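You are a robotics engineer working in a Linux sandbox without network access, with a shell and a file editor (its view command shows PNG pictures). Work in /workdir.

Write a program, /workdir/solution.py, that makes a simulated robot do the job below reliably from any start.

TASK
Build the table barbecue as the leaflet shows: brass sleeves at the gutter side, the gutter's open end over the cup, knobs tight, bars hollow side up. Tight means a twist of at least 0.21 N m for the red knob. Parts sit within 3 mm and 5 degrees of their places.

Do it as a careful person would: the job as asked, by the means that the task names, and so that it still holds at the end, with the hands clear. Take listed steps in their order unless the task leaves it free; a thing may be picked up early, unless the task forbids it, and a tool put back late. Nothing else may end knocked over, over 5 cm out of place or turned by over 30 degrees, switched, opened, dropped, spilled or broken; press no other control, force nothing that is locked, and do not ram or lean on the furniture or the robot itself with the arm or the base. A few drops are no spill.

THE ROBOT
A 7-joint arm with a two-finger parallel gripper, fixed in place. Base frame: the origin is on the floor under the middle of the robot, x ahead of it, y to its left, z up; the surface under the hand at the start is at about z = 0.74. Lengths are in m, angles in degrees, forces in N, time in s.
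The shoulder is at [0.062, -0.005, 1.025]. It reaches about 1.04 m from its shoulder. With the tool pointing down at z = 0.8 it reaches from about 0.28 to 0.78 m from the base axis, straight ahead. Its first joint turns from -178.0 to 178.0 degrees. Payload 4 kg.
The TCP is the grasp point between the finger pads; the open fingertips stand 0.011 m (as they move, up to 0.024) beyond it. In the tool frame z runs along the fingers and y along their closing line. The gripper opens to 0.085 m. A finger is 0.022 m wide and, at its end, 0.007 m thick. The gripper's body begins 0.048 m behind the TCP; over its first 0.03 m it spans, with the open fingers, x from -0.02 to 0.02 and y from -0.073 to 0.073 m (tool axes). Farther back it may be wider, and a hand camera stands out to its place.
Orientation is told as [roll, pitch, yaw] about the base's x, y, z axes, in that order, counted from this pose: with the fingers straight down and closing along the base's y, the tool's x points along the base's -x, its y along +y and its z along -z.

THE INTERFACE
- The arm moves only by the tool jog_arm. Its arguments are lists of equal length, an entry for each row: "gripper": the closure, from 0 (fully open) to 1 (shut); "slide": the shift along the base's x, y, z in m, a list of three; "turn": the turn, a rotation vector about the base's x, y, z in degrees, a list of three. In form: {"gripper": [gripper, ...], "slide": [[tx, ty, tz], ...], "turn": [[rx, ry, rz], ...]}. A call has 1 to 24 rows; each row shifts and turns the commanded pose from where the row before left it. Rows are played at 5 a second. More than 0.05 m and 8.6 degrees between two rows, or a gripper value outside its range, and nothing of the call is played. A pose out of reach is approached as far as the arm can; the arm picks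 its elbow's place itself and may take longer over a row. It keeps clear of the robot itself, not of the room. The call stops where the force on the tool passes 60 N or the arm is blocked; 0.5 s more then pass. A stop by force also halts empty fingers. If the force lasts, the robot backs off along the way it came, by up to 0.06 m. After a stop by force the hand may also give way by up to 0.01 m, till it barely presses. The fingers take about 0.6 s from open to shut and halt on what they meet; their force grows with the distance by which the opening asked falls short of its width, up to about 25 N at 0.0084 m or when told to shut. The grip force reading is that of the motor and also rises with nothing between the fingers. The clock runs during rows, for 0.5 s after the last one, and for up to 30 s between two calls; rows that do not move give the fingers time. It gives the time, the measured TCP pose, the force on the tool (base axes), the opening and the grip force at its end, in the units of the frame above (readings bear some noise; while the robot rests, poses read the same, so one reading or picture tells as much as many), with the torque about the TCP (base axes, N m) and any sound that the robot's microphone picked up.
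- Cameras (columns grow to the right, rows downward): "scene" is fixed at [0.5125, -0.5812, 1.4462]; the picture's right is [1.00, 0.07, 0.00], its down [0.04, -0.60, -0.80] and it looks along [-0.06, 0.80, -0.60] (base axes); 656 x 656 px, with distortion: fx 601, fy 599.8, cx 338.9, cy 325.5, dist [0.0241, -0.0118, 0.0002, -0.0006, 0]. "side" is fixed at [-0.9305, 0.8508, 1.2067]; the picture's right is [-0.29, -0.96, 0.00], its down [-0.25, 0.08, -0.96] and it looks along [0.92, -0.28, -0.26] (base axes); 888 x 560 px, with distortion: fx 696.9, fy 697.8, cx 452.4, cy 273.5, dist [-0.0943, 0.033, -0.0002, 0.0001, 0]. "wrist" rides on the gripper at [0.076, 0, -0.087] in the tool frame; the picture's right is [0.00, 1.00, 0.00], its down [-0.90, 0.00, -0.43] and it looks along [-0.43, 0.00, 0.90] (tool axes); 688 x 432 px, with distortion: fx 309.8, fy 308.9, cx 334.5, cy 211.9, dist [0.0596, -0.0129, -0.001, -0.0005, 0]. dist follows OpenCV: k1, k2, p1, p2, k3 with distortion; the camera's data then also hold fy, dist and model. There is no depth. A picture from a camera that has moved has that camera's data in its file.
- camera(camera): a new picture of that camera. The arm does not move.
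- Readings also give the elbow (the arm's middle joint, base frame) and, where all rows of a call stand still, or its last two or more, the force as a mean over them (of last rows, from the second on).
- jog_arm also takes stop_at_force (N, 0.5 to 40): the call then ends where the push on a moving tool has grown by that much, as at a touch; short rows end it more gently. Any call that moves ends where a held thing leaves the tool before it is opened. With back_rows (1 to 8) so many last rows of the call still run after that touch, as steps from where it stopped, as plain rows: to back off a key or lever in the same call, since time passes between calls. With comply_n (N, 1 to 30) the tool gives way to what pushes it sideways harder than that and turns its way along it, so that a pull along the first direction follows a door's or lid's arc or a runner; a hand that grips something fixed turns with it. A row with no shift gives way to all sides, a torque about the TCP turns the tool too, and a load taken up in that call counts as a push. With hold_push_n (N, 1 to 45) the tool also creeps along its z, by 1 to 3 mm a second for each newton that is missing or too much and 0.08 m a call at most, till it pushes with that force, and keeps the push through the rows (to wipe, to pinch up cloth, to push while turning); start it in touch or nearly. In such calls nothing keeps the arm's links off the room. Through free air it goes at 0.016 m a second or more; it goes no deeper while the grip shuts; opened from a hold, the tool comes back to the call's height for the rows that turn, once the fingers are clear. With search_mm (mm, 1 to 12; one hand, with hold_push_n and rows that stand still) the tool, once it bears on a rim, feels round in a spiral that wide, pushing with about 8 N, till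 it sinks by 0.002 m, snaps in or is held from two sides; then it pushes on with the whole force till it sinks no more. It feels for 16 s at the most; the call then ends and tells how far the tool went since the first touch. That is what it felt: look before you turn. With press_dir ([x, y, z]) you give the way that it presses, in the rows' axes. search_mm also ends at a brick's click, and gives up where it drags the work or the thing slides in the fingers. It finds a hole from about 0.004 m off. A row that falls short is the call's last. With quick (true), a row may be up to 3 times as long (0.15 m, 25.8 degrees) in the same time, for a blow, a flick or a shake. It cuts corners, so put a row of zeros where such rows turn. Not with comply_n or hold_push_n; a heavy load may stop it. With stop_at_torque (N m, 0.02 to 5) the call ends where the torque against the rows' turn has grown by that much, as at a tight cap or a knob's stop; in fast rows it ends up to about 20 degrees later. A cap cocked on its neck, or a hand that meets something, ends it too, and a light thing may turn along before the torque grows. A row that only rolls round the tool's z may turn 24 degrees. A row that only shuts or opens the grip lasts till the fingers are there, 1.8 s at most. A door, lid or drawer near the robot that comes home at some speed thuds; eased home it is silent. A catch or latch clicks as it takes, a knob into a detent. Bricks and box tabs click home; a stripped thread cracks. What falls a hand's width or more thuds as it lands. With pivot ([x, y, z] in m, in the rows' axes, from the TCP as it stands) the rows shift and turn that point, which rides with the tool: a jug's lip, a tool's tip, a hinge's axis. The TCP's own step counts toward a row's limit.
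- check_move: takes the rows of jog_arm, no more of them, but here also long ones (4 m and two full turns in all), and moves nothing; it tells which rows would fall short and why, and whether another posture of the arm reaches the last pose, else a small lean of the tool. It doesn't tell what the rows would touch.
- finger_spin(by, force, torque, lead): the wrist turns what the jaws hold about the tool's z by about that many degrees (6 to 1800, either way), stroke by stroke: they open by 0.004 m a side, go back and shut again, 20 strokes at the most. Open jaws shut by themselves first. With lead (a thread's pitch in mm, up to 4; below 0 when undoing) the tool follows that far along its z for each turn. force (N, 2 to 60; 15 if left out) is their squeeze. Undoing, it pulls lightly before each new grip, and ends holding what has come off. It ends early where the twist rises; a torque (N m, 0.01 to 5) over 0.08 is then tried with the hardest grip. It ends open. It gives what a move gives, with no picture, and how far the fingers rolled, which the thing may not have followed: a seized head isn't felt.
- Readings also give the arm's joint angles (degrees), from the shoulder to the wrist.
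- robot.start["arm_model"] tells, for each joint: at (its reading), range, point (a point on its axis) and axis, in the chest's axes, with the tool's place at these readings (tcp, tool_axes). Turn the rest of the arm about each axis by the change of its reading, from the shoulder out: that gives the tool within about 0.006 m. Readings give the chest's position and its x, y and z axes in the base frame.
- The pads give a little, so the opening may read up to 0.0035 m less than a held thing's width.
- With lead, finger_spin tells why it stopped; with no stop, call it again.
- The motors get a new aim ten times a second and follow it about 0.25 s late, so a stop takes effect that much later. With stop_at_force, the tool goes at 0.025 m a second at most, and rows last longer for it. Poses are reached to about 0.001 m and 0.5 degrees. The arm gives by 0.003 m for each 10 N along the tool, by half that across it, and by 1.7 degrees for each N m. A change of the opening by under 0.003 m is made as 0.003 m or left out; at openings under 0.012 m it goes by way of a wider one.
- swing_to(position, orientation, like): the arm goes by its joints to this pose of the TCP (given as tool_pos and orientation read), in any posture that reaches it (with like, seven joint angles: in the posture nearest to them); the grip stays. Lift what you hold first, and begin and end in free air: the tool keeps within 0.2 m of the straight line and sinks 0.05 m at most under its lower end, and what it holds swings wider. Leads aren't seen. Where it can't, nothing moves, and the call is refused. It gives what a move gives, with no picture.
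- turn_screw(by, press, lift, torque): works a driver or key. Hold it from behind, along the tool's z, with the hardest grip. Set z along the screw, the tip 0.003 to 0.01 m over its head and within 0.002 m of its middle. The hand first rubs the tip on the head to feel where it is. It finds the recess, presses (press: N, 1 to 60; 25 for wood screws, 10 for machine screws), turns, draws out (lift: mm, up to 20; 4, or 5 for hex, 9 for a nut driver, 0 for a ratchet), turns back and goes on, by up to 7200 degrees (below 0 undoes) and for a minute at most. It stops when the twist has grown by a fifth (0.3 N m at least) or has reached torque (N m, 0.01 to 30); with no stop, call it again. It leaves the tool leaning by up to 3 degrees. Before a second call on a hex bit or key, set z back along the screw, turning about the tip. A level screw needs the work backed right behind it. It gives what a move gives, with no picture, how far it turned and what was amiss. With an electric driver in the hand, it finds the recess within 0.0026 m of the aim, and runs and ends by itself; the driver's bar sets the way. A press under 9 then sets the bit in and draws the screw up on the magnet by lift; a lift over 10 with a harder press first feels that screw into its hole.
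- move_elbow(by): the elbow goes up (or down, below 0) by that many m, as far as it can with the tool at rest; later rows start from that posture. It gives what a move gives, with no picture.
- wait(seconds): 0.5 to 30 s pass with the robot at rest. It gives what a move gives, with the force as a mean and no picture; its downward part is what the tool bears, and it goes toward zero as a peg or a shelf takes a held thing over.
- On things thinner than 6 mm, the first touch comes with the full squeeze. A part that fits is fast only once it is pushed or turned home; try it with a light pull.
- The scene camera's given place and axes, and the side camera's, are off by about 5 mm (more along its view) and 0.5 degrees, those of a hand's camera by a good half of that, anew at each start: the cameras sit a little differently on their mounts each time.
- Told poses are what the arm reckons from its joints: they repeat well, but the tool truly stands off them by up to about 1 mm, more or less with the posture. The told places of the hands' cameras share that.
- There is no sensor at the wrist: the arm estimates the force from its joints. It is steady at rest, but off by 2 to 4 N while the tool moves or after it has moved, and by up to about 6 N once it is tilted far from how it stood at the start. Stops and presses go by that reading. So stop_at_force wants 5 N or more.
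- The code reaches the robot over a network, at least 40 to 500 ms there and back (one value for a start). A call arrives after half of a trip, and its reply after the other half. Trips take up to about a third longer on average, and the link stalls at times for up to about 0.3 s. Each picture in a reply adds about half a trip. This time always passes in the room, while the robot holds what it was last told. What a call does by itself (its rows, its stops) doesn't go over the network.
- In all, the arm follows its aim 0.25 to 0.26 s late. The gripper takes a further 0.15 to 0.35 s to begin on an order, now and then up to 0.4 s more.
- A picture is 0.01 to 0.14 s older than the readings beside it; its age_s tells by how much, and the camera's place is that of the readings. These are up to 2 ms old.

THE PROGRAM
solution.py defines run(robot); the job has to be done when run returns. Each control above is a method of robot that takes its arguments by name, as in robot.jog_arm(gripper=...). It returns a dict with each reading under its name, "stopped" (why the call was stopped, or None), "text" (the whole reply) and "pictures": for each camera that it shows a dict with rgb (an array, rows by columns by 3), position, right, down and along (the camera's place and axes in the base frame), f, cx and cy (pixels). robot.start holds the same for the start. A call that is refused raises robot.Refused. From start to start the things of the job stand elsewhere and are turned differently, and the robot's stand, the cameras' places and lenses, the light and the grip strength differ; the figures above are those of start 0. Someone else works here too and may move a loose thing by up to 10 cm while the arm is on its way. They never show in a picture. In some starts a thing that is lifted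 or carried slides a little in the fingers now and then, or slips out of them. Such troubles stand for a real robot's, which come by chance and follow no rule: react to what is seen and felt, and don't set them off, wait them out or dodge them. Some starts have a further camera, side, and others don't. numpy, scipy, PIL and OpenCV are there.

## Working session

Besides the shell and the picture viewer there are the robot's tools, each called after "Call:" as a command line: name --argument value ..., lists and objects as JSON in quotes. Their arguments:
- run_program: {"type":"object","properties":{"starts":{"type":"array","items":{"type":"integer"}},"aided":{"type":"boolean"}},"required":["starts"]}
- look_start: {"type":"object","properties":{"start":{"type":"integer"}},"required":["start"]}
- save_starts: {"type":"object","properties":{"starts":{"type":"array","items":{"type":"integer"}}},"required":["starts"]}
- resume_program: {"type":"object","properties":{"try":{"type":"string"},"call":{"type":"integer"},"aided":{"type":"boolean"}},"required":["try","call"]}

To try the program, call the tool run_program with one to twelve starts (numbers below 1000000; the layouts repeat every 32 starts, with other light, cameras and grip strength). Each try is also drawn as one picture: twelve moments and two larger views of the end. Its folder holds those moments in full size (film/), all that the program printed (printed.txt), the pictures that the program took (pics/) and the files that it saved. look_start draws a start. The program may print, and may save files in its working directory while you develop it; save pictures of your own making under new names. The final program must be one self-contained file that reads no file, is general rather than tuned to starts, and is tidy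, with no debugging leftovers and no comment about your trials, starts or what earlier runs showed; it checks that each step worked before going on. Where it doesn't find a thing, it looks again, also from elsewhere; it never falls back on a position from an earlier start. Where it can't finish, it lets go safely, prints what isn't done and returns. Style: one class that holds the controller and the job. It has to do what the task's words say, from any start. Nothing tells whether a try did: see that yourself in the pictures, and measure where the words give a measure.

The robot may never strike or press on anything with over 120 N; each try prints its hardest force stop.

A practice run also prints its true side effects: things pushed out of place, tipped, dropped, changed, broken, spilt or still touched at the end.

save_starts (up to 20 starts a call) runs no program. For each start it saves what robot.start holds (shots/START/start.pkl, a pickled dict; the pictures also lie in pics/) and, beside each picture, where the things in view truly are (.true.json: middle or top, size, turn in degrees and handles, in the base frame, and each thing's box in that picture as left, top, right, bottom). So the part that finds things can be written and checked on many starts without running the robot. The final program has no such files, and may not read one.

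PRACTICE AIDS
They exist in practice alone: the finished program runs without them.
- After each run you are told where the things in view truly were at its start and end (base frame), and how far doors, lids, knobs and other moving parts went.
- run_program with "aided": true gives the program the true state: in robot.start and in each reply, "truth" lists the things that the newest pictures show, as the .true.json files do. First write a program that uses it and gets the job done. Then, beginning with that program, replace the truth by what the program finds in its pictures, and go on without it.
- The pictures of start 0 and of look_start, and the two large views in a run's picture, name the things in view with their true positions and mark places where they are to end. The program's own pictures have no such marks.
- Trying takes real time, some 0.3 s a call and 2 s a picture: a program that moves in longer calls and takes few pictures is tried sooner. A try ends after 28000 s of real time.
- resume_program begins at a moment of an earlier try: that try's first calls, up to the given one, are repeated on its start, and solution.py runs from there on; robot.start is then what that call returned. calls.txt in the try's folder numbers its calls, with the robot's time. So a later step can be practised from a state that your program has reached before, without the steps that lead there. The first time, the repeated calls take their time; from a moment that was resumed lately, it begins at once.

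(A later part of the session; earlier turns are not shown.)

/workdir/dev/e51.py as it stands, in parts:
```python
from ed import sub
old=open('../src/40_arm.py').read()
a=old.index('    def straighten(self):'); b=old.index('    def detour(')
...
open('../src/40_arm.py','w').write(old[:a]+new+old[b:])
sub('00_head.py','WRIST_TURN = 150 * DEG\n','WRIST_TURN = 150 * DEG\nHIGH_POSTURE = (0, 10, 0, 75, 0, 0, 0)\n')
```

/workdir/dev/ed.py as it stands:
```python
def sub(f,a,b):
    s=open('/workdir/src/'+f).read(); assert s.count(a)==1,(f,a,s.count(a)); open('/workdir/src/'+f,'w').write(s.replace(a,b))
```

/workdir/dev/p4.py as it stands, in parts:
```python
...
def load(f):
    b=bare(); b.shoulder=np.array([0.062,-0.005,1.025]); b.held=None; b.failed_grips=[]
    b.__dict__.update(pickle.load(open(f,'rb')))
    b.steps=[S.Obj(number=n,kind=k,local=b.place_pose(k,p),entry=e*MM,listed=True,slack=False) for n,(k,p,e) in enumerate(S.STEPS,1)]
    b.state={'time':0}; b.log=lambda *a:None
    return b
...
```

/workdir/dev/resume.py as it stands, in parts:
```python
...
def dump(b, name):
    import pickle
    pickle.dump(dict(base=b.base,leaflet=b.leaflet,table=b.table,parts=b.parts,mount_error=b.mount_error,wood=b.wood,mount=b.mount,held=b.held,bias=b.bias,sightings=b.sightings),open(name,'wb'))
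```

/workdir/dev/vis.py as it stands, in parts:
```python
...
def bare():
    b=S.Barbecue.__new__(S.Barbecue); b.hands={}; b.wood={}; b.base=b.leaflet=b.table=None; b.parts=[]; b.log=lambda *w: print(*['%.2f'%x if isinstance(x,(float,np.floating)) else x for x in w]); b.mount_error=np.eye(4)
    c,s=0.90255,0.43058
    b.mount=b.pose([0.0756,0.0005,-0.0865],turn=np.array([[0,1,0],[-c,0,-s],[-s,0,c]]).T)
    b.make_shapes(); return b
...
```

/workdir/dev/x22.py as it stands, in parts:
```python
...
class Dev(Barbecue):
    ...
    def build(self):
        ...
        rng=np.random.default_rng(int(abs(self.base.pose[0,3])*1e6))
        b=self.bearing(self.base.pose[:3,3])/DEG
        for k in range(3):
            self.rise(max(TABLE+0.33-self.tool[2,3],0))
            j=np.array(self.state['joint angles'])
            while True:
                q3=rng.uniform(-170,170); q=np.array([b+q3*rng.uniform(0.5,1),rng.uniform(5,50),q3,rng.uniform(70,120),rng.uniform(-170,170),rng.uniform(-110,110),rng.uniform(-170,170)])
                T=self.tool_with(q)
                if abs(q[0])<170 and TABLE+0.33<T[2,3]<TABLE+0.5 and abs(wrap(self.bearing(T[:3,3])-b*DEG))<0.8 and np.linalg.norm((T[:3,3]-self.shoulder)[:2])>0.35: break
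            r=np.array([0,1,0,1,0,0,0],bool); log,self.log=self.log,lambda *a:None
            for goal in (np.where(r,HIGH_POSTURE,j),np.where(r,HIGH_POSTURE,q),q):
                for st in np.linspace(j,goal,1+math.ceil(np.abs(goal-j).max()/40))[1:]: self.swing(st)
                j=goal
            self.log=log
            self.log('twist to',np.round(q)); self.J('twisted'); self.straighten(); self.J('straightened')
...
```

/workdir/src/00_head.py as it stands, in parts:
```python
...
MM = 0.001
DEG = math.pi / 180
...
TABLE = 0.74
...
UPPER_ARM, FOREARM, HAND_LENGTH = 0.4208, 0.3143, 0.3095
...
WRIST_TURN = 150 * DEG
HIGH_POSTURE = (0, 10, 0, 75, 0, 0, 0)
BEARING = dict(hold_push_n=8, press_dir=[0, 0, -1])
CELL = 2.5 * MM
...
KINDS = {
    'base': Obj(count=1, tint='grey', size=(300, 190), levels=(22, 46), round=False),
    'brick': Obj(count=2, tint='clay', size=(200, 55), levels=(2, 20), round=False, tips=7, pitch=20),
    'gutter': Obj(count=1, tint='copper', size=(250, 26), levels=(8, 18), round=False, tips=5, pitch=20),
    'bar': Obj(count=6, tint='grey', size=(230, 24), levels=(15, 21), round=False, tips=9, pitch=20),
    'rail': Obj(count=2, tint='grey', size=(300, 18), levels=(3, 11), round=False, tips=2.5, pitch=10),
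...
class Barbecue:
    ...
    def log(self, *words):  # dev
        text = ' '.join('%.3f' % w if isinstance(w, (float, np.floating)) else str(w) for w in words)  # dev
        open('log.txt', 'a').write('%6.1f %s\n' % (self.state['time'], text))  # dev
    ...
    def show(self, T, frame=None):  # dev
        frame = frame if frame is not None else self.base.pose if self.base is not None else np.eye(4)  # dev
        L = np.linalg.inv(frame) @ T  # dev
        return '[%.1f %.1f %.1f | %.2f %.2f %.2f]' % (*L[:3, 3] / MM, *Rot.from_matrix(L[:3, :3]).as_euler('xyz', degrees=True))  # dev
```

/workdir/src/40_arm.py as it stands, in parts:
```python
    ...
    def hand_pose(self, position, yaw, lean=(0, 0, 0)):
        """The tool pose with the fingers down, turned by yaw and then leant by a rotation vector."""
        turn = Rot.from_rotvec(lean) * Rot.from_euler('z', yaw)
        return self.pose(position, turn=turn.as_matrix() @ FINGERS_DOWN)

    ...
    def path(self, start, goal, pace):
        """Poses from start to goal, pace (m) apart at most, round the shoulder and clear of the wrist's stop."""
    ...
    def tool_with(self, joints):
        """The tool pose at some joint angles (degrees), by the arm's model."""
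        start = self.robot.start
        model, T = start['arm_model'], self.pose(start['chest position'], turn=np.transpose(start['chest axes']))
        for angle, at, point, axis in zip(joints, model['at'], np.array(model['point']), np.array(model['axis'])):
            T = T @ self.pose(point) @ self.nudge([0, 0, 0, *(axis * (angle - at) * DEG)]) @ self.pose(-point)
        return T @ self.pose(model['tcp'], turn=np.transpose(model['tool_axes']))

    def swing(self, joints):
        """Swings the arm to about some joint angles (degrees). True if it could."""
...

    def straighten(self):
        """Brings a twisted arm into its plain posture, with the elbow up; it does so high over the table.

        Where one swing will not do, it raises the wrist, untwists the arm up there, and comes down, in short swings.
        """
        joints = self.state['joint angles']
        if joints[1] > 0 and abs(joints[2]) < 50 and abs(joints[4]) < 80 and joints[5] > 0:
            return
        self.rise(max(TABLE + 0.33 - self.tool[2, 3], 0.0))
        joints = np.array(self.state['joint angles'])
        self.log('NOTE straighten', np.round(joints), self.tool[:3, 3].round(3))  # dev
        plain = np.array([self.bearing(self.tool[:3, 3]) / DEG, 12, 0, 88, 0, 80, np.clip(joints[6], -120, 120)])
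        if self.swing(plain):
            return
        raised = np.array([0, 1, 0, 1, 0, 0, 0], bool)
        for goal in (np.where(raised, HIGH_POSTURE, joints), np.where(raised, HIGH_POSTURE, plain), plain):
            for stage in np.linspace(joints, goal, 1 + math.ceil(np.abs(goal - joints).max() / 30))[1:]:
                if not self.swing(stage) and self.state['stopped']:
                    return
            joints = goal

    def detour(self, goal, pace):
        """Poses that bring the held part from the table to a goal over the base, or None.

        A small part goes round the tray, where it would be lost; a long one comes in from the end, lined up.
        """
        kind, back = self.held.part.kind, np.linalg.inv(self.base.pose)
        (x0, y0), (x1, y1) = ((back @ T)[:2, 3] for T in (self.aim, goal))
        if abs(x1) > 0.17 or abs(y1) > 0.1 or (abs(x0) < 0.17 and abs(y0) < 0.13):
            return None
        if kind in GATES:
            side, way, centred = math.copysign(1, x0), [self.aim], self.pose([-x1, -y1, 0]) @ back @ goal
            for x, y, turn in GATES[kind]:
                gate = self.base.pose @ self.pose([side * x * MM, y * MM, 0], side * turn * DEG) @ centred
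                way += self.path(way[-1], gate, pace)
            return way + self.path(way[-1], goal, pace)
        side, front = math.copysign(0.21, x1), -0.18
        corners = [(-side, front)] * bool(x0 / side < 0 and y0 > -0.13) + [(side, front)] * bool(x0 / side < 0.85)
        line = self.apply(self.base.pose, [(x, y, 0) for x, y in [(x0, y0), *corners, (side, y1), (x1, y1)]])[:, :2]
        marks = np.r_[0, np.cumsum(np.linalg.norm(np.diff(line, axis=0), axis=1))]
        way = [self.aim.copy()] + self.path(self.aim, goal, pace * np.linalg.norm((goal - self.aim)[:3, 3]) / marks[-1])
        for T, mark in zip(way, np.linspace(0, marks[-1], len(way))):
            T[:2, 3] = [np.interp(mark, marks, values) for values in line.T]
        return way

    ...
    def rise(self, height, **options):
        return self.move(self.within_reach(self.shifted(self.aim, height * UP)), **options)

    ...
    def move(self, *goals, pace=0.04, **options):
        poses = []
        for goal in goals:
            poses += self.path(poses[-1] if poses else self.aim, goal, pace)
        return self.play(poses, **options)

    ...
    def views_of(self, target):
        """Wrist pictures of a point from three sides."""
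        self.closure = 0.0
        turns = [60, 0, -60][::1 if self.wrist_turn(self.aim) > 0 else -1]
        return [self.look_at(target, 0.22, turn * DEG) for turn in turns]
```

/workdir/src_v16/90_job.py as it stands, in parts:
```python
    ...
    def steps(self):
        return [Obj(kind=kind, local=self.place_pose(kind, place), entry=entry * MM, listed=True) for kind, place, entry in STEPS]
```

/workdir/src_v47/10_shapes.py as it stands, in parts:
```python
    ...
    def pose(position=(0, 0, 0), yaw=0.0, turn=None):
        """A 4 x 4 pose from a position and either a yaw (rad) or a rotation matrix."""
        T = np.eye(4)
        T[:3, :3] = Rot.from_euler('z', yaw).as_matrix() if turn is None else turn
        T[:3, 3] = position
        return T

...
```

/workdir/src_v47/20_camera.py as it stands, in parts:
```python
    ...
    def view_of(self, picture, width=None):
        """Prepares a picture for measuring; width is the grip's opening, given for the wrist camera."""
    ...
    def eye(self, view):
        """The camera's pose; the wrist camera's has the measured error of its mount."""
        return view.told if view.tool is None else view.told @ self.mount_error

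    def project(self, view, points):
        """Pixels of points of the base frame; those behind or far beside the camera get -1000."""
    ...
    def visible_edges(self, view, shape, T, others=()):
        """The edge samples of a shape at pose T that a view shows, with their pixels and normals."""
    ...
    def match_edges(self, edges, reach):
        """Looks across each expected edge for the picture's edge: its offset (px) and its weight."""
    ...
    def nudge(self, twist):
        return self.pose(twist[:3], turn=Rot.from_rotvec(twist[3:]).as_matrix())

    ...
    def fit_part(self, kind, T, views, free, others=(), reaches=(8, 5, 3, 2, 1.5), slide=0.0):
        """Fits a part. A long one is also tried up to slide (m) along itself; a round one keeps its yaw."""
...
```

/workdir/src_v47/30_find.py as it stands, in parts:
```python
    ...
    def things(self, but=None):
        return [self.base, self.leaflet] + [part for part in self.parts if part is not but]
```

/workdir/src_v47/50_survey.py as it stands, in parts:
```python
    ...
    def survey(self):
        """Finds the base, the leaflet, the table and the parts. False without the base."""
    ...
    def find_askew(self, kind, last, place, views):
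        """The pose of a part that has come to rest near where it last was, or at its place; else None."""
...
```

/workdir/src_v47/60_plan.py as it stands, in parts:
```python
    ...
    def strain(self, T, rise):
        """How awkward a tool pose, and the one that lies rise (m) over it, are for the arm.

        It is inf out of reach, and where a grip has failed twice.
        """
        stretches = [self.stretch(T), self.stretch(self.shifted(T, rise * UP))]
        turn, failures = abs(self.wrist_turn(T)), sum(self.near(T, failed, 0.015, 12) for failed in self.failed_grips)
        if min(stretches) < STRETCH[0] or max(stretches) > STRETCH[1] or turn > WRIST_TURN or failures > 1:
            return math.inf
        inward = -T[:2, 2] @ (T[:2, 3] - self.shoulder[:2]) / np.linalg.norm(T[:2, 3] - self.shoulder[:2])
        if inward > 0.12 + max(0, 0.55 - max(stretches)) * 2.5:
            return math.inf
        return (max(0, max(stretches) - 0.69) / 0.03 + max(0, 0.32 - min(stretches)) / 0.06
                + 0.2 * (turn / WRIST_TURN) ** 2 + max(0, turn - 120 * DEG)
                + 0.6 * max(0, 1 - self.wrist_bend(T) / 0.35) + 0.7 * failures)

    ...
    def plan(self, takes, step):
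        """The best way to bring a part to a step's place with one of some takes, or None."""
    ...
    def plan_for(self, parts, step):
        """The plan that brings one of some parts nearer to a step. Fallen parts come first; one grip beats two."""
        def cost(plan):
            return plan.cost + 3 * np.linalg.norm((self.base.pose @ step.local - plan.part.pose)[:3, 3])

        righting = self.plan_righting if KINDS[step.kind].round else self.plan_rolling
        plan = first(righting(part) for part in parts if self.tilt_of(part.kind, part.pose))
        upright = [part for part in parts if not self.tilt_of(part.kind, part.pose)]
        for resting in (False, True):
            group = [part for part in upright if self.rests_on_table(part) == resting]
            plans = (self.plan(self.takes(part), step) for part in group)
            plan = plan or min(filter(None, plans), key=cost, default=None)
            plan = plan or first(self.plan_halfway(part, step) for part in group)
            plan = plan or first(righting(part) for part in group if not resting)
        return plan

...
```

Call:
run_program --starts '[206]' --aided true

```text
start 206: the program ran to its end; ended at 139 s after 69 calls; force stops 0; side effects: none; picture: runs/049_start206/film.png
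truly, at the start (base frame, m): firebrick middle [0.542, 0.061, 0.751], turned 41.0 degrees; firebrick middle [0.612, 0.004, 0.751], turned 43.0 degrees; fat cup middle [0.789, 0.155, 0.757], turned 76.0 degrees; fat gutter middle [0.326, 0.238, 0.75], turned -41.0 degrees; notched rail middle [0.678, -0.027, 0.748], turned 47.0 degrees; short brass sleeve middle [0.227, 0.267, 0.751], turned -52.0 degrees; short brass sleeve middle [0.255, 0.189, 0.751], turned -34.0 degrees; notched rail middle [0.754, -0.095, 0.748], turned 50.0 degrees; long black sleeve middle [0.428, 0.126, 0.756], turned 48.0 degrees; long black sleeve middle [0.429, 0.049, 0.756], turned 104.0 degrees; grill bar middle [0.221, 0.386, 0.751], turned -45.0 degrees; grill bar middle [0.202, 0.433, 0.751], turned -47.0 degrees; grill bar middle [0.187, 0.5, 0.751], turned -46.0 degrees; grill bar middle [0.123, 0.5, 0.751], turned -46.0 degrees; grill bar middle [0.087, 0.532, 0.751], turned -44.0 degrees; grill bar middle [0.044, 0.597, 0.751], turned -60.0 degrees
truly, at the end (base frame, m): firebrick middle [0.542, 0.061, 0.751], turned 41.0 degrees; firebrick middle [0.612, 0.004, 0.751], turned 43.0 degrees; fat cup middle [0.789, 0.155, 0.757], turned 76.0 degrees; fat gutter middle [0.326, 0.238, 0.75], turned -41.0 degrees; notched rail middle [0.678, -0.027, 0.748], turned 47.0 degrees; short brass sleeve middle [0.227, 0.267, 0.751], turned -52.0 degrees; short brass sleeve middle [0.255, 0.189, 0.751], turned -34.0 degrees; notched rail middle [0.754, -0.095, 0.748], turned 50.0 degrees; long black sleeve middle [0.428, 0.126, 0.756], turned 48.0 degrees; long black sleeve middle [0.429, 0.049, 0.756], turned 104.0 degrees; grill bar middle [0.221, 0.386, 0.751], turned -45.0 degrees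; grill bar middle [0.202, 0.433, 0.751], turned -47.0 degrees; grill bar middle [0.187, 0.5, 0.751], turned -46.0 degrees; grill bar middle [0.123, 0.5, 0.751], turned -46.0 degrees; grill bar middle [0.087, 0.532, 0.751], turned -44.0 degrees; grill bar middle [0.044, 0.597, 0.751], turned -60.0 degrees
```

```bash
cd /workdir; sed -n '/surveyed/,$p' runs/049_start206/log.txt | cut -c1-200
```

```text
  37.7 surveyed [ 62.  29. -35.  87.  24.  50. -18.] [0.112 0.571 1.001] None fk err 1.500 0.066
  86.3 twisted [  95.   56.  -56.  120.  100.   94. -152.] [-0.046  0.479  0.876] None fk err 0.995 0.075
  88.1 risen [  82.   36.  -77.  108.   86.   97. -124.] [-0.046  0.48   1.07 ] None fk err 0.848 0.075
  92.6 NOTE swung [ 150.   36.  -77.  108.   86.   97. -124.] [ 151.   34.  -74.  108.   84.   94. -123.] [-0.424  0.084  1.07 ] None
  93.4 NOTE straighten [ 151.   34.  -74.  108.   84.   94. -123.] [-0.424  0.084  1.07 ]
  98.3 NOTE swung [ 170.   12.    0.   88.    0.   80. -120.] [ 166.   12.   -5.   88.    1.   80. -121.] [-0.33   0.066  1.073] None
  98.3 A [ 166.   12.   -5.   88.    1.   80. -121.] [-0.33   0.066  1.073] None fk err 1.474 0.128
  98.3 NOTE swing refused [105  10   0  75   0  80   0] it found no way there; nothing moved
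  98.3 NOTE swing refused [115  10   0  75   0  80   0] it found no way there; nothing moved
  98.3 NOTE swing refused [125  10   0  75   0  80   0] it found no way there; nothing moved
  98.3 NOTE swing refused [135  10   0  75   0  80   0] it found no way there; nothing moved
  98.3 NOTE swing refused [150  10   0  75   0  80   0] it found no way there; nothing moved
 100.5 NOTE swung [60 10  0 75  0 80  0] [ 165.   12.   -5.   88.    1.   80. -119.] [-0.327  0.07   1.07 ] the arm was blocked (arm near the robot's body); the commanded pose is now the measured one
 101.7 NOTE travel stopped in row 3: the arm was blocked (arm near the robot's  [ 165.   12.   -5.   88.    1.   80. -119.]
 103.6 NOTE travel stopped in row 3: the arm was blocked (arm near the robot's  [ 165.   12.   -6.   88.    1.   80. -119.]
 108.6 NOTE travel fell short [150.  23.  20.  90.  -8.  70. -54.]
 130.5 twisted [ 174.   56.   64.  123. -146.   -8.   71.] [-0.046  0.479  0.877] None fk err 1.062 0.085
 131.5 low [ 175.   47.   65.  122. -142.  -15.   74.] [-0.046  0.48   0.927] None fk err 0.965 0.126
 131.5 NOTE swing refused [100  12   0  88   0  80  30] it found no way there; nothing moved
 133.1 risen [ 175.   21.   57.  111. -131.  -44.   80.] [-0.046  0.48   1.071] None fk err 1.123 0.098
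 134.2 elbow up [ 171.   19.   50.  111. -128.  -47.   77.] [-0.047  0.48   1.07 ] None fk err 1.000 0.124
 135.0 NOTE straighten [ 171.   19.   50.  111. -128.  -47.   77.] [-0.047  0.48   1.07 ]
 135.0 NOTE swing refused [103.  12.   0.  88.   0.  80.  77.] it found no way there; nothing moved
 136.7 NOTE swung [ 171.   15.   50.   93. -128.  -47.   77.] [ 167.   14.   45.   92. -126.  -48.   76.] [-0.118  0.551  1.22 ] None
 136.7 NOTE swing refused [ 171.   10.   50.   75. -128.  -47.   77.] it found no way there; nothing moved
 136.7 NOTE swing refused [ 157.   10.   40.   75. -102.  -21.   77.] it found no way there; nothing moved
 136.7 NOTE swing refused [143.  10.  30.  75. -76.   4.  77.] it found no way there; nothing moved
 136.7 NOTE swing refused [130.  10.  20.  75. -51.  29.  77.] it found no way there; nothing moved
 136.7 NOTE swing refused [116.  10.  10.  75. -26.  55.  77.] it found no way there; nothing moved
 136.7 NOTE swing refused [103.  10.   0.  75.   0.  80.  77.] it found no way there; nothing moved
 136.7 NOTE swing refused [103.  12.   0.  88.   0.  80.  77.] it found no way there; nothing moved
 136.7 D [ 167.   14.   45.   92. -126.  -48.   76.] [-0.118  0.551  1.22 ] None fk err 1.143 0.034
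```

```bash
cd /workdir/dev; cat > e52.py <<'E'
from ed import sub
old=open('../src/40_arm.py').read()
a=old.index('    def straighten(self):'); b=old.index('    def detour(')
new='''    def straighten(self):
        """Brings a twisted arm into its plain posture, with the elbow up; it does so high over the table.

        Where one swing will not do, it goes by short ones: of all joints, of the first alone, or up with the wrist.
        """
        joints = self.state['joint angles']
        if joints[1] > 0 and abs(joints[2]) < 50 and abs(joints[4]) < 80 and joints[5] > 0:
            return
        self.rise(max(TABLE + 0.33 - self.tool[2, 3], 0.0))
        self.log('NOTE straighten', np.round(self.state['joint angles']), self.tool[:3, 3].round(3))  # dev
        bearing, wrist = np.clip([self.bearing(self.tool[:3, 3]) / DEG, joints[6]], (-90, -120), (90, 120))
        plain = np.array([bearing, 12, 0, 88, 0, 80, wrist])
        for _ in range(12):
            joints = np.array(self.state['joint angles'])
            if self.swing(plain):
                return
            ways = plain - joints, np.eye(7)[0] * (plain - joints), np.array([0, 10 - joints[1], 0, 75 - joints[3], 0, 0, 0])
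            stages = [joints + way * min(1, 25 / np.abs(way).max()) for way in ways if np.abs(way).max() > 5]
            if not any(self.tool_with(stage)[2, 3] > TABLE + 0.3 and self.swing(stage) for stage in stages):
                return

'''
new=new.replace('''            ways = plain - joints, np.eye(7)[0] * (plain - joints), np.array([0, 10 - joints[1], 0, 75 - joints[3], 0, 0, 0])
''','''            up = np.array([0, 10 - joints[1], 0, 75 - joints[3], 0, 0, 0])
            ways = plain - joints, (plain - joints) * np.eye(7)[0], up
''')
open('../src/40_arm.py','w').write(old[:a]+new+old[b:])
sub('00_head.py','HIGH_POSTURE = (0, 10, 0, 75, 0, 0, 0)\n','')
sub('60_plan.py','''        return (max(0, max(stretches) - 0.69)''','''        behind = abs(self.bearing(T[:3, 3] - HAND_LENGTH * T[:3, 2])) + 0.4 * math.acos(min(-T[2, 2], 1))
        return (max(0, behind - 112 * DEG) / (10 * DEG)
                + max(0, max(stretches) - 0.69)''')
sub('60_plan.py','''        It is inf out of reach, and where a grip has failed twice.''','''        It is inf out of reach, and where a grip has failed twice; it is high where the wrist nears the robot's mast.''')
sub('60_plan.py','''        """The plan that brings one of some parts nearer to a step. Fallen parts come first; one grip beats two."""
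        def cost(plan):
            return plan.cost + 3 * np.linalg.norm((self.base.pose @ step.local - plan.part.pose)[:3, 3])
''','''        """The plan that brings one of some parts nearer to a step.

        Fallen parts come first, and one grip beats two. Long parts go from the inside out, so none passes over another.
        """
        def cost(plan):
            way = (np.linalg.inv(self.base.pose) @ plan.part.pose - step.local)[:3, 3]
            return plan.cost + np.linalg.norm(way * (3 if KINDS[step.kind].round else (25, 3, 3)))
''')
E
python e52.py; python - <<'E'
s=open('x22.py').read()
s=s.replace("np.where(r,HIGH_POSTURE,j),np.where(r,HIGH_POSTURE,q)","np.where(r,(0,10,0,75,0,0,0),j),np.where(r,(0,10,0,75,0,0,0),q)").replace("abs(q[0])<170","abs(q[0])<115")
open('x22.py','w').write(s)
E
python mk.py x22.py; cd ..; python -c "import solution"
```

```text
(no output)
```

Call:
run_program --starts '[206,202]' --aided true

```text
start 206: the program ran to its end; ended at 100 s after 56 calls; force stops 0; side effects: none; picture: runs/050_start206/film.png
truly, at the start (base frame, m): firebrick middle [0.542, 0.061, 0.751], turned 41.0 degrees; firebrick middle [0.612, 0.004, 0.751], turned 43.0 degrees; fat cup middle [0.789, 0.155, 0.757], turned 76.0 degrees; fat gutter middle [0.326, 0.238, 0.75], turned -41.0 degrees; notched rail middle [0.678, -0.027, 0.748], turned 47.0 degrees; short brass sleeve middle [0.227, 0.267, 0.751], turned -52.0 degrees; short brass sleeve middle [0.255, 0.189, 0.751], turned -34.0 degrees; notched rail middle [0.754, -0.095, 0.748], turned 50.0 degrees; long black sleeve middle [0.428, 0.126, 0.756], turned 48.0 degrees; long black sleeve middle [0.429, 0.049, 0.756], turned 104.0 degrees; grill bar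 middle [0.221, 0.386, 0.751], turned -45.0 degrees; grill bar middle [0.202, 0.433, 0.751], turned -47.0 degrees; grill bar middle [0.187, 0.5, 0.751], turned -46.0 degrees; grill bar middle [0.123, 0.5, 0.751], turned -46.0 degrees; grill bar middle [0.087, 0.532, 0.751], turned -44.0 degrees; grill bar middle [0.044, 0.597, 0.751], turned -60.0 degrees
truly, at the end (base frame, m): firebrick middle [0.542, 0.061, 0.751], turned 41.0 degrees; firebrick middle [0.612, 0.004, 0.751], turned 43.0 degrees; fat cup middle [0.789, 0.155, 0.757], turned 76.0 degrees; fat gutter middle [0.326, 0.238, 0.75], turned -41.0 degrees; notched rail middle [0.678, -0.027, 0.748], turned 47.0 degrees; short brass sleeve middle [0.227, 0.267, 0.751], turned -52.0 degrees; short brass sleeve middle [0.255, 0.189, 0.751], turned -34.0 degrees; notched rail middle [0.754, -0.095, 0.748], turned 50.0 degrees; long black sleeve middle [0.428, 0.126, 0.756], turned 48.0 degrees; long black sleeve middle [0.429, 0.049, 0.756], turned 104.0 degrees; grill bar middle [0.221, 0.386, 0.751], turned -45.0 degrees; grill bar middle [0.202, 0.433, 0.751], turned -47.0 degrees; grill bar middle [0.187, 0.5, 0.751], turned -46.0 degrees; grill bar middle [0.123, 0.5, 0.751], turned -46.0 degrees; grill bar middle [0.087, 0.532, 0.751], turned -44.0 degrees; grill bar middle [0.044, 0.597, 0.751], turned -60.0 degrees

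start 202: the program ran to its end; ended at 110 s after 45 calls; force stops 0; side effects: none; picture: runs/050_start202/film.png
truly, at the start (base frame, m): firebrick middle [0.576, 0.171, 0.751], turned 38.0 degrees; firebrick middle [0.622, 0.088, 0.751], turned 46.0 degrees; fat cup middle [0.817, 0.269, 0.757], turned -115.0 degrees; fat gutter middle [0.374, 0.349, 0.75], turned -47.0 degrees; notched rail middle [0.718, 0.091, 0.748], turned 45.0 degrees; short brass sleeve middle [0.217, 0.372, 0.751], turned -114.0 degrees; short brass sleeve middle [0.297, 0.293, 0.751], turned -53.0 degrees; notched rail middle [0.845, 0.052, 0.748], turned -159.0 degrees; long black sleeve middle [0.385, 0.238, 0.756], turned -17.0 degrees; long black sleeve middle [0.477, 0.205, 0.756], turned -140.0 degrees; grill bar middle [0.302, 0.534, 0.751], turned -44.0 degrees; grill bar middle [0.244, 0.541, 0.751], turned -45.0 degrees; grill bar middle [0.198, 0.569, 0.751], turned -49.0 degrees; grill bar middle [0.167, 0.611, 0.751], turned -46.0 degrees; grill bar middle [0.127, 0.683, 0.751], turned -55.0 degrees; grill bar middle [0.128, 0.781, 0.751], turned -46.0 degrees
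truly, at the end (base frame, m): firebrick middle [0.576, 0.171, 0.751], turned 38.0 degrees; firebrick middle [0.622, 0.088, 0.751], turned 46.0 degrees; fat cup middle [0.817, 0.269, 0.757], turned -115.0 degrees; fat gutter middle [0.374, 0.349, 0.75], turned -47.0 degrees; notched rail middle [0.718, 0.091, 0.748], turned 45.0 degrees; short brass sleeve middle [0.217, 0.372, 0.751], turned -114.0 degrees; short brass sleeve middle [0.297, 0.293, 0.751], turned -53.0 degrees; notched rail middle [0.845, 0.052, 0.748], turned -159.0 degrees; long black sleeve middle [0.385, 0.238, 0.756], turned -17.0 degrees; long black sleeve middle [0.477, 0.205, 0.756], turned -140.0 degrees; grill bar middle [0.302, 0.534, 0.751], turned -44.0 degrees; grill bar middle [0.244, 0.541, 0.751], turned -45.0 degrees; grill bar middle [0.198, 0.569, 0.751], turned -49.0 degrees; grill bar middle [0.167, 0.611, 0.751], turned -46.0 degrees; grill bar middle [0.127, 0.683, 0.751], turned -55.0 degrees; grill bar middle [0.128, 0.781, 0.751], turned -46.0 degrees
```

```bash
cd /workdir; for n in 206 202; do sed -n '/surveyed/,$p' runs/050_start$n/log.txt | cut -c1-200; done
```

```text
  38.0 surveyed [ 62.  29. -35.  86.  23.  51. -18.] [0.11  0.571 1.   ] None fk err 0.933 0.021
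  60.3 at [ 49.  18. -14. 103.   5.  60. -61.] [0.255 0.341 0.96 ] None fk err 0.972 0.133
  62.9 at [ 56.  22.  -9. 116.   5.  43. -91.] [0.223 0.324 0.876] None fk err 0.400 0.109
  63.8 at [ 58.  30.  -7. 120.   7.  30. -93.] [0.222 0.325 0.81 ] None fk err 1.356 0.122
  68.5 at [ 79.  51. -37.  92.  37.  50. -30.] [-0.035  0.497  0.788] None fk err 1.213 0.094
  69.9 at [ 77.  44. -41.  88.  31.  60. -25.] [-0.034  0.497  0.87 ] None fk err 0.857 0.073
  69.9 straightened [ 77.  44. -41.  88.  31.  60. -25.] [-0.034  0.497  0.87 ] None fk err 0.857 0.073
  74.5 at [ 98.  53. -45.  83.  62.  89.  34.] [-0.045  0.493  0.876] None fk err 0.904 0.123
  75.7 at [100.  61. -41.  85.  66.  83.  27.] [-0.047  0.494  0.79 ] None fk err 1.489 0.135
  85.5 at [130.  52.  -3. 121. -81. -56.   9.] [-0.047  0.48   0.79 ] None fk err 0.821 0.083
  87.1 at [135.  39.   3. 122. -92. -50.  25.] [-0.046  0.479  0.877] None fk err 1.105 0.093
  90.2 NOTE straighten [ 162.   17.   37.  111. -123.  -51.   73.] [-0.047  0.479  1.07 ]
  90.2 NOTE swing refused [90. 12.  0. 88.  0. 80. 25.] it found no way there; nothing moved
  90.2 NOTE swing refused [ 148.   16.   30.  106. -100.  -26.   64.] it found no way there; nothing moved
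  90.2 NOTE swing refused [ 137.   17.   37.  111. -123.  -51.   73.] it found no way there; nothing moved
  90.2 NOTE swing refused [ 162.   12.   37.   86. -123.  -51.   73.] it found no way there; nothing moved
  90.2 straightened [ 162.   17.   37.  111. -123.  -51.   73.] [-0.047  0.479  1.07 ] None fk err 1.222 0.071
  92.0 NOTE travel fell short [ 162.   16.   42.  111. -125.  -48.   76.]
  94.0 NOTE straighten [ 169.   15.   51.  108. -130.  -50.   84.] [-0.026  0.485  1.099]
  94.0 NOTE swing refused [90. 12.  0. 88.  0. 80. 84.] it found no way there; nothing moved
  94.0 NOTE swing refused [ 154.   15.   41.  104. -105.  -25.   84.] it found no way there; nothing moved
  94.0 NOTE swing refused [ 144.   15.   51.  108. -130.  -50.   84.] it found no way there; nothing moved
  94.0 NOTE swing refused [ 169.   11.   51.   83. -130.  -50.   84.] it found no way there; nothing moved
  95.6 NOTE travel fell short [ 169.   15.   51.  108. -130.  -50.   84.]
  97.6 NOTE straighten [ 175.   14.   58.  105. -133.  -52.   90.] [-0.025  0.485  1.126]
  97.6 NOTE swing refused [90. 12.  0. 88.  0. 80. 90.] it found no way there; nothing moved
  97.6 NOTE swing refused [ 159.   14.   47.  102. -108.  -27.   90.] it found no way there; nothing moved
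  97.6 NOTE swing refused [ 150.   14.   58.  105. -133.  -52.   90.] it found no way there; nothing moved
  97.6 NOTE swing refused [ 175.   11.   58.   80. -133.  -52.   90.] it found no way there; nothing moved
  97.6 look [ 175.   14.   58.  105. -133.  -52.   90.] [-0.025  0.485  1.126] None fk err 1.213 0.108
  40.4 surveyed [ 92.  28.  15.  86. -13.  38.  10.] [0.139 0.634 1.002] None fk err 1.592 0.051
  75.8 twist to [  8.  43. -44.  76. -52.  73. -83.]
  75.8 twisted [  8.  43. -43.  76. -52.  74. -82.] [0.333 0.511 1.176] None fk err 1.547 0.133
  75.8 straightened [  8.  43. -43.  76. -52.  74. -82.] [0.333 0.511 1.176] None fk err 1.547 0.133
  86.0 twist to [ 70.  32.  30.  81. -51. 108. -63.]
  86.0 twisted [ 70.  32.  30.  81. -50. 108. -63.] [0.133 0.424 1.079] None fk err 1.368 0.039
  86.0 straightened [ 70.  32.  30.  81. -50. 108. -63.] [0.133 0.424 1.079] None fk err 1.368 0.039
 101.8 twist to [ 23.  34. -39.  92.  15. -29.  42.]
 101.8 twisted [ 24.  34. -38.  92.  15. -30.  42.] [0.508 0.627 1.235] None fk err 0.825 0.044
 102.8 NOTE straighten [ 24.  34. -38.  92.  15. -30.  42.] [0.509 0.626 1.235]
 109.3 NOTE swung [54. 12.  0. 88.  0. 80. 42.] [51. 12. -5. 88.  1. 80. 40.] [0.29  0.323 1.073] None
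 109.3 straightened [51. 12. -5. 88.  1. 80. 40.] [0.29  0.323 1.073] None fk err 1.539 0.029
```

```bash
cd /workdir/dev; cat > e53.py <<'E'
old=open('../src/40_arm.py').read()
a=old.index('    def straighten(self):'); b=old.index('    def detour(')
new='''    def straighten(self):
        """Brings a twisted arm into its plain posture, with the elbow up; it does so high over the table.

        It first turns away from the robot's mast. Where one swing will not do, it goes by short ones.
        """
        joints = self.state['joint angles']
        if abs(joints[0]) < 125 and joints[1] > 0 and abs(joints[2]) < 50 and abs(joints[4]) < 80 and joints[5] > 0:
            return
        self.rise(max(TABLE + 0.33 - self.tool[2, 3], 0.0))
        for _ in range(12):
            joints = np.array(self.state['joint angles'])
            self.log('NOTE straighten', np.round(joints), self.tool[:3, 3].round(3), self.state['stopped'])  # dev
            if abs(joints[0]) > 115:
                turn = self.pose(self.shoulder, -math.copysign(25 * DEG, joints[0])) @ self.pose(-self.shoulder)
                self.move(turn @ self.aim)
                continue
            plain = np.array([self.bearing(self.tool[:3, 3]) / DEG, 12, 0, 88, 0, 80, np.clip(joints[6], -120, 120)])
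            ways = plain - joints, np.array([0, 10 - joints[1], 0, 75 - joints[3], 0, 0, 0])
            stages = [joints + way * min(1, 25 / np.abs(way).max()) for way in ways if np.abs(way).max() > 5]
            if self.swing(plain) or not any(self.tool_with(stage)[2, 3] > TABLE + 0.3 and self.swing(stage)
                                            for stage in stages):
                return

'''
open('../src/40_arm.py','w').write(old[:a]+new+old[b:])
E
python e53.py; python mk.py x22.py; cd ..; python -c "import solution"
```

```text
(no output)
```

Call:
run_program --starts '[206]' --aided true

```text
start 206: the program ran to its end; ended at 112 s after 44 calls; force stops 0; side effects: none; picture: runs/051_start206/film.png
truly, at the start (base frame, m): firebrick middle [0.542, 0.061, 0.751], turned 41.0 degrees; firebrick middle [0.612, 0.004, 0.751], turned 43.0 degrees; fat cup middle [0.789, 0.155, 0.757], turned 76.0 degrees; fat gutter middle [0.326, 0.238, 0.75], turned -41.0 degrees; notched rail middle [0.678, -0.027, 0.748], turned 47.0 degrees; short brass sleeve middle [0.227, 0.267, 0.751], turned -52.0 degrees; short brass sleeve middle [0.255, 0.189, 0.751], turned -34.0 degrees; notched rail middle [0.754, -0.095, 0.748], turned 50.0 degrees; long black sleeve middle [0.428, 0.126, 0.756], turned 48.0 degrees; long black sleeve middle [0.429, 0.049, 0.756], turned 104.0 degrees; grill bar middle [0.221, 0.386, 0.751], turned -45.0 degrees; grill bar middle [0.202, 0.433, 0.751], turned -47.0 degrees; grill bar middle [0.187, 0.5, 0.751], turned -46.0 degrees; grill bar middle [0.123, 0.5, 0.751], turned -46.0 degrees; grill bar middle [0.087, 0.532, 0.751], turned -44.0 degrees; grill bar middle [0.044, 0.597, 0.751], turned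 -60.0 degrees
truly, at the end (base frame, m): firebrick middle [0.542, 0.061, 0.751], turned 41.0 degrees; firebrick middle [0.612, 0.004, 0.751], turned 43.0 degrees; fat cup middle [0.789, 0.155, 0.757], turned 76.0 degrees; fat gutter middle [0.326, 0.238, 0.75], turned -41.0 degrees; notched rail middle [0.678, -0.027, 0.748], turned 47.0 degrees; short brass sleeve middle [0.227, 0.267, 0.751], turned -52.0 degrees; short brass sleeve middle [0.255, 0.189, 0.751], turned -34.0 degrees; notched rail middle [0.754, -0.095, 0.748], turned 50.0 degrees; long black sleeve middle [0.428, 0.126, 0.756], turned 48.0 degrees; long black sleeve middle [0.429, 0.049, 0.756], turned 104.0 degrees; grill bar middle [0.221, 0.386, 0.751], turned -45.0 degrees; grill bar middle [0.202, 0.433, 0.751], turned -47.0 degrees; grill bar middle [0.187, 0.5, 0.751], turned -46.0 degrees; grill bar middle [0.123, 0.5, 0.751], turned -46.0 degrees; grill bar middle [0.087, 0.532, 0.751], turned -44.0 degrees; grill bar middle [0.044, 0.597, 0.751], turned -60.0 degrees
```

```bash
cd /workdir; for n in 206; do sed -n '/surveyed/,$p' runs/051_start$n/log.txt | cut -c1-200 | tail -n +8; done
```

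```text
  71.7 at [ 98.  53. -45.  83.  62.  90.  34.] [-0.045  0.492  0.876] None fk err 1.144 0.054
  73.0 at [100.  61. -41.  85.  66.  83.  27.] [-0.047  0.494  0.79 ] None fk err 1.377 0.101
  82.8 at [130.  52.  -3. 121. -81. -56.   9.] [-0.047  0.479  0.79 ] None fk err 1.149 0.055
  84.5 at [135.  39.   3. 122. -92. -50.  25.] [-0.047  0.479  0.877] None fk err 0.582 0.084
  87.4 NOTE straighten [ 161.   17.   37.  111. -123.  -51.   73.] [-0.047  0.479  1.07 ] None
  89.7 NOTE straighten [ 169.   23.   67.  113. -136.  -41.   83.] [0.072 0.479 1.069] None
  92.3 NOTE straighten [ 151.   34.   84.  113. -159.  -34.  105.] [0.273 0.429 1.07 ] None
  94.8 NOTE straighten [ 126.   40.   91.  113. -173.  -32.  118.] [0.434 0.3   1.069] None
  96.6 NOTE straighten [ 100.   31.   81.  113. -152.  -35.   98.] [0.525 0.113 1.069] None
 106.0 NOTE swung [14. 12.  0. 88.  0. 80. 98.] [15. 12.  1. 88. -0. 80. 98.] [0.446 0.095 1.073] None
 106.0 straightened [15. 12.  1. 88. -0. 80. 98.] [0.446 0.095 1.073] None fk err 0.765 0.036
 109.8 look [44. 25.  8. 97. -6. 43.  6.] [0.471 0.331 0.941] None fk err 0.998 0.035
```

```bash
cd /workdir/dev; cat > rb.py <<'E'
from q10 import *
import os,warnings,pickle; warnings.simplefilter('ignore')
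def pic(run,f):
    f='/workdir/runs/%s/pics/%s'%(run,f); p=json.load(open(f[:-3]+'json')); p['rgb']=np.array(Image.open(f).convert('RGB')); return p
def rebuild(run):
    cache='/tmp/%s.pkl'%run
    if os.path.exists(cache): return load(cache)
    b=bare(); b.shoulder=np.array([0.062,-0.005,1.025]); b.held=None; b.failed_grips=[]; b.state={'time':0}; b.log=lambda *a:None
    files=sorted([f for f in os.listdir('/workdir/runs/%s/pics'%run) if f.endswith('png')],key=lambda f:int(f.split('_')[0]))
    it=iter([f for f in files if not f.startswith('000')])
    def look(camera='wrist'):
        f=next(it); assert camera in f,f
        return b.view_of(pic(run,f),0.085 if camera=='wrist' else None)
    b.look=look; b.look_at=lambda *a:look(); b.aim=b.hand_pose([0.37,0.2,1],0); b.set_opening=lambda w:0; b.straighten=lambda:0
    b.robot=S.Obj(start={'pictures':{'scene':pic(run,'000_scene.png')}})
    assert b.survey()
    pickle.dump(dict(base=b.base,leaflet=b.leaflet,table=b.table,parts=b.parts,mount_error=b.mount_error,wood=b.wood,mount=b.mount),open(cache,'wb'))
    return load(cache)
def advance(b,n):
    "puts the nearest parts on the places of the first n steps"
    for s in b.steps[:n]:
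        T=b.base.pose@s.local
        p=min((p for p in b.parts if p.kind==s.kind and not p.place),key=lambda p:np.linalg.norm((p.pose-T)[:3,3])); p.pose,p.place=T,s
E
cat > q23.py <<'E'
from rb import *
run='047_start210'; b=rebuild(run); advance(b,14)
bars=[p for p in b.parts if p.kind=='bar']
for p in bars: print(p.pose[:2,3].round(3),b.show(p.pose))
near=lambda x,y:min(bars,key=lambda p:np.linalg.norm(p.pose[:2,3]-(x,y)))
for p,s in zip((near(.252,.5),near(.178,.628)),b.steps[14:]): p.pose,p.place=b.base.pose@s.local,s
part=near(.197,.57); b.parts=[p for p in b.parts if p is not part]
V=views_of(b,run,(1264,1266,1268))
v=V[1]; e=b.eye(v); ray=e[:3,:3]@[0,-0.12,1]; spot=e[:3,3]+ray*(0.74-e[2,3])/ray[2]
last=b.pose([*spot[:2],0.79],np.radians(45)); print('last',b.show(last))
b.log=lambda *a:print(*[round(x,2) if isinstance(x,float) else x for x in a])
t=time.time(); T=b.find_askew('bar',last,b.base.pose@b.steps[16].local,V); print(time.time()-t, T is not None and b.show(T))
pickle.dump((T,last),open('/tmp/t210.pkl','wb'))
E
time python q23.py
```

```text
[0.062 0.725] [-519.0 -146.0 -0.0 | 0.00 0.00 68.74]
[0.116 0.645] [-423.9 -163.5 -0.0 | 0.00 -0.00 96.91]
[0.178 0.628] [-367.9 -131.5 -0.0 | -0.00 0.00 89.12]
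[0.197 0.569] [-312.6 -159.5 -0.0 | -0.00 -0.00 91.65]
[0.217 0.527] [-269.1 -175.1 -0.0 | 0.00 0.00 89.69]
[0.253 0.5  ] [-224.0 -168.1 -0.0 | -0.00 0.00 89.51]
last [-254.2 -33.7 50.0 | 0.00 0.00 90.31]
   askew -520.6 0.28 2442 [-281.9 -20.5 3.0 | 9.33 6.54 98.73]
   askew -328.88 0.52 2447 [-268.4 -170.9 9.2 | -9.31 -0.63 90.03]
   askew -286.82 0.5 2431 [-269.1 -168.7 10.1 | -0.92 0.50 89.97]
   askew -284.36 0.53 2441 [-268.8 -161.6 9.2 | -8.31 -0.49 89.99]
   askew -465.69 0.5 1524 [-259.2 -219.0 25.6 | -92.47 0.11 90.07]
   askew -187.54 0.46 1311 [-62.0 6.2 46.6 | -99.39 -2.84 -179.17]
   askew -597.28 0.5 1715 [-254.4 -148.9 27.2 | -93.41 0.22 90.14]
   askew 43.28 0.52 1612 [-261.1 -31.2 27.9 | -97.46 6.00 101.25]
   askew -365.3 0.42 1163 [-57.7 -4.5 36.9 | 76.96 -4.73 -178.83]
   askew -346.51 0.36 2196 [-283.1 -54.6 28.6 | 64.32 6.01 101.28]
   askew -512.37 0.33 1972 [-298.9 -38.9 25.7 | 97.60 6.70 90.64]
   askew -100.39 0.49 1975 [-285.3 -37.3 22.0 | 95.54 5.95 101.32]
   askew -66.52 0.53 1910 [-280.5 -32.8 39.2 | 169.27 7.84 100.98]
   askew -636.96 0.49 2040 [-274.3 -158.4 40.8 | 167.63 -0.19 89.99]
   askew -616.33 0.43 1614 [-267.0 -116.4 40.2 | -171.22 -2.23 89.51]
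   askew -119.11 0.5 1903 [-279.9 -33.6 37.4 | 168.79 6.34 101.39]
   askew -369.13 0.33 2466 [-263.1 -31.5 12.2 | -30.79 1.26 99.70]
   askew -529.8 0.44 2405 [-258.1 -143.1 17.2 | -45.83 2.33 91.28]
   askew 302.06 0.5 2491 [-263.1 -33.5 19.3 | -67.48 4.06 100.58]
   askew -672.16 0.41 2371 [-260.8 -218.3 21.5 | -49.69 -0.25 89.98]
   askew 30.89 0.53 2340 [-283.7 -38.8 17.5 | 48.51 6.00 101.30]
   askew -208.21 0.44 1664 [-53.3 -20.5 47.2 | 49.30 6.15 178.86]
   askew -491.65 0.32 2338 [-289.8 -19.2 13.4 | 46.62 5.53 99.23]
   askew -241.88 0.43 2335 [-290.7 -17.8 9.0 | 46.98 7.37 101.06]
90.91556072235107 [-263.1 -33.5 19.3 | -67.48 4.06 100.58]
real	1m53.873s
user	1m54.264s
sys	0m0.340s
```

```bash
cd /workdir/dev; cat > q24.py <<'E'
exec(open('q23.py').read().split("b.log=lambda")[0])
T,_=pickle.load(open('/tmp/t210.pkl','rb'))
from scipy.spatial.transform import Rotation as Rot
def P(x,y,z,*e): return b.base.pose@b.pose(np.array([x,y,z])*MM,turn=Rot.from_euler('xyz',e,degrees=True).as_matrix())
def draw2(V,poses,kind,R=130):
    rows=[]
    for T in poses:
        row=[]
        for v in V:
            u,w=np.clip(b.project(v,poses[1][None,:3,3])[0].astype(int),R,[688-R,432-R]); k=2
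            im=cv2.resize(np.clip(255*(v.rgb[w-R:w+R,u-R:u+R]/255)**0.7,0,255).astype(np.uint8),None,fx=k,fy=k,interpolation=cv2.INTER_CUBIC)
            if T is not None:
                e=b.match_edges(b.visible_edges(v,b.shapes[kind],T,b.things()),1.5)
                for p,h in zip(e.uv,e.weight*(np.abs(e.offset)<1)): cv2.circle(im,tuple(((p-(u-R,w-R)+0.5)*k).astype(int).tolist()),1,(0,255,0) if h>0.5 else (0,0,255),-1)
            row.append(im)
        rows.append(np.hstack(row))
    Image.fromarray(np.vstack(rows)).save('/tmp/a.png')
best=[]
for roll in range(-60,-125,-10):
    S0=T@b.pose([0,0,.0136])@b.nudge([0,0,0,np.radians(roll+67.5),0,0])@b.pose([0,0,-.0136])
    f=b.fit_part('bar',S0,V,[.006,.006,.004,.1,.05,.05],b.things(),(5,3,2,1.5),0.03); print(roll,round(f.share,2),f.seen,b.show(f.pose)); best.append(f)
f=max(best,key=lambda f:f.share)
draw2(V,[None,f.pose],'bar')
pickle.dump(f.pose,open('/tmp/t210b.pkl','wb'))
E
time python q24.py
```

```text
[0.062 0.725] [-519.0 -146.0 -0.0 | 0.00 0.00 68.74]
[0.116 0.645] [-423.9 -163.5 -0.0 | 0.00 -0.00 96.91]
[0.178 0.628] [-367.9 -131.5 -0.0 | -0.00 0.00 89.12]
[0.197 0.569] [-312.6 -159.5 -0.0 | -0.00 -0.00 91.65]
[0.217 0.527] [-269.1 -175.1 -0.0 | 0.00 0.00 89.69]
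[0.253 0.5  ] [-224.0 -168.1 -0.0 | -0.00 0.00 89.51]
last [-254.2 -33.7 50.0 | 0.00 0.00 90.31]
-60 0.56 2340 [-263.2 -32.7 19.1 | -67.78 6.12 101.35]
-70 0.84 2128 [-259.7 -31.8 21.9 | -80.74 6.05 101.32]
-80 0.83 2124 [-259.8 -32.1 21.5 | -80.20 5.71 101.18]
-90 0.53 1612 [-261.2 -31.3 27.9 | -97.05 6.01 101.26]
-100 0.58 1610 [-261.6 -31.3 27.3 | -94.60 6.21 101.33]
-110 0.57 1724 [-261.7 -31.1 29.4 | -123.76 6.15 101.27]
-120 0.57 1725 [-261.8 -31.0 29.5 | -123.84 6.14 101.27]
real	0m6.652s
user	0m6.700s
sys	0m0.100s
```

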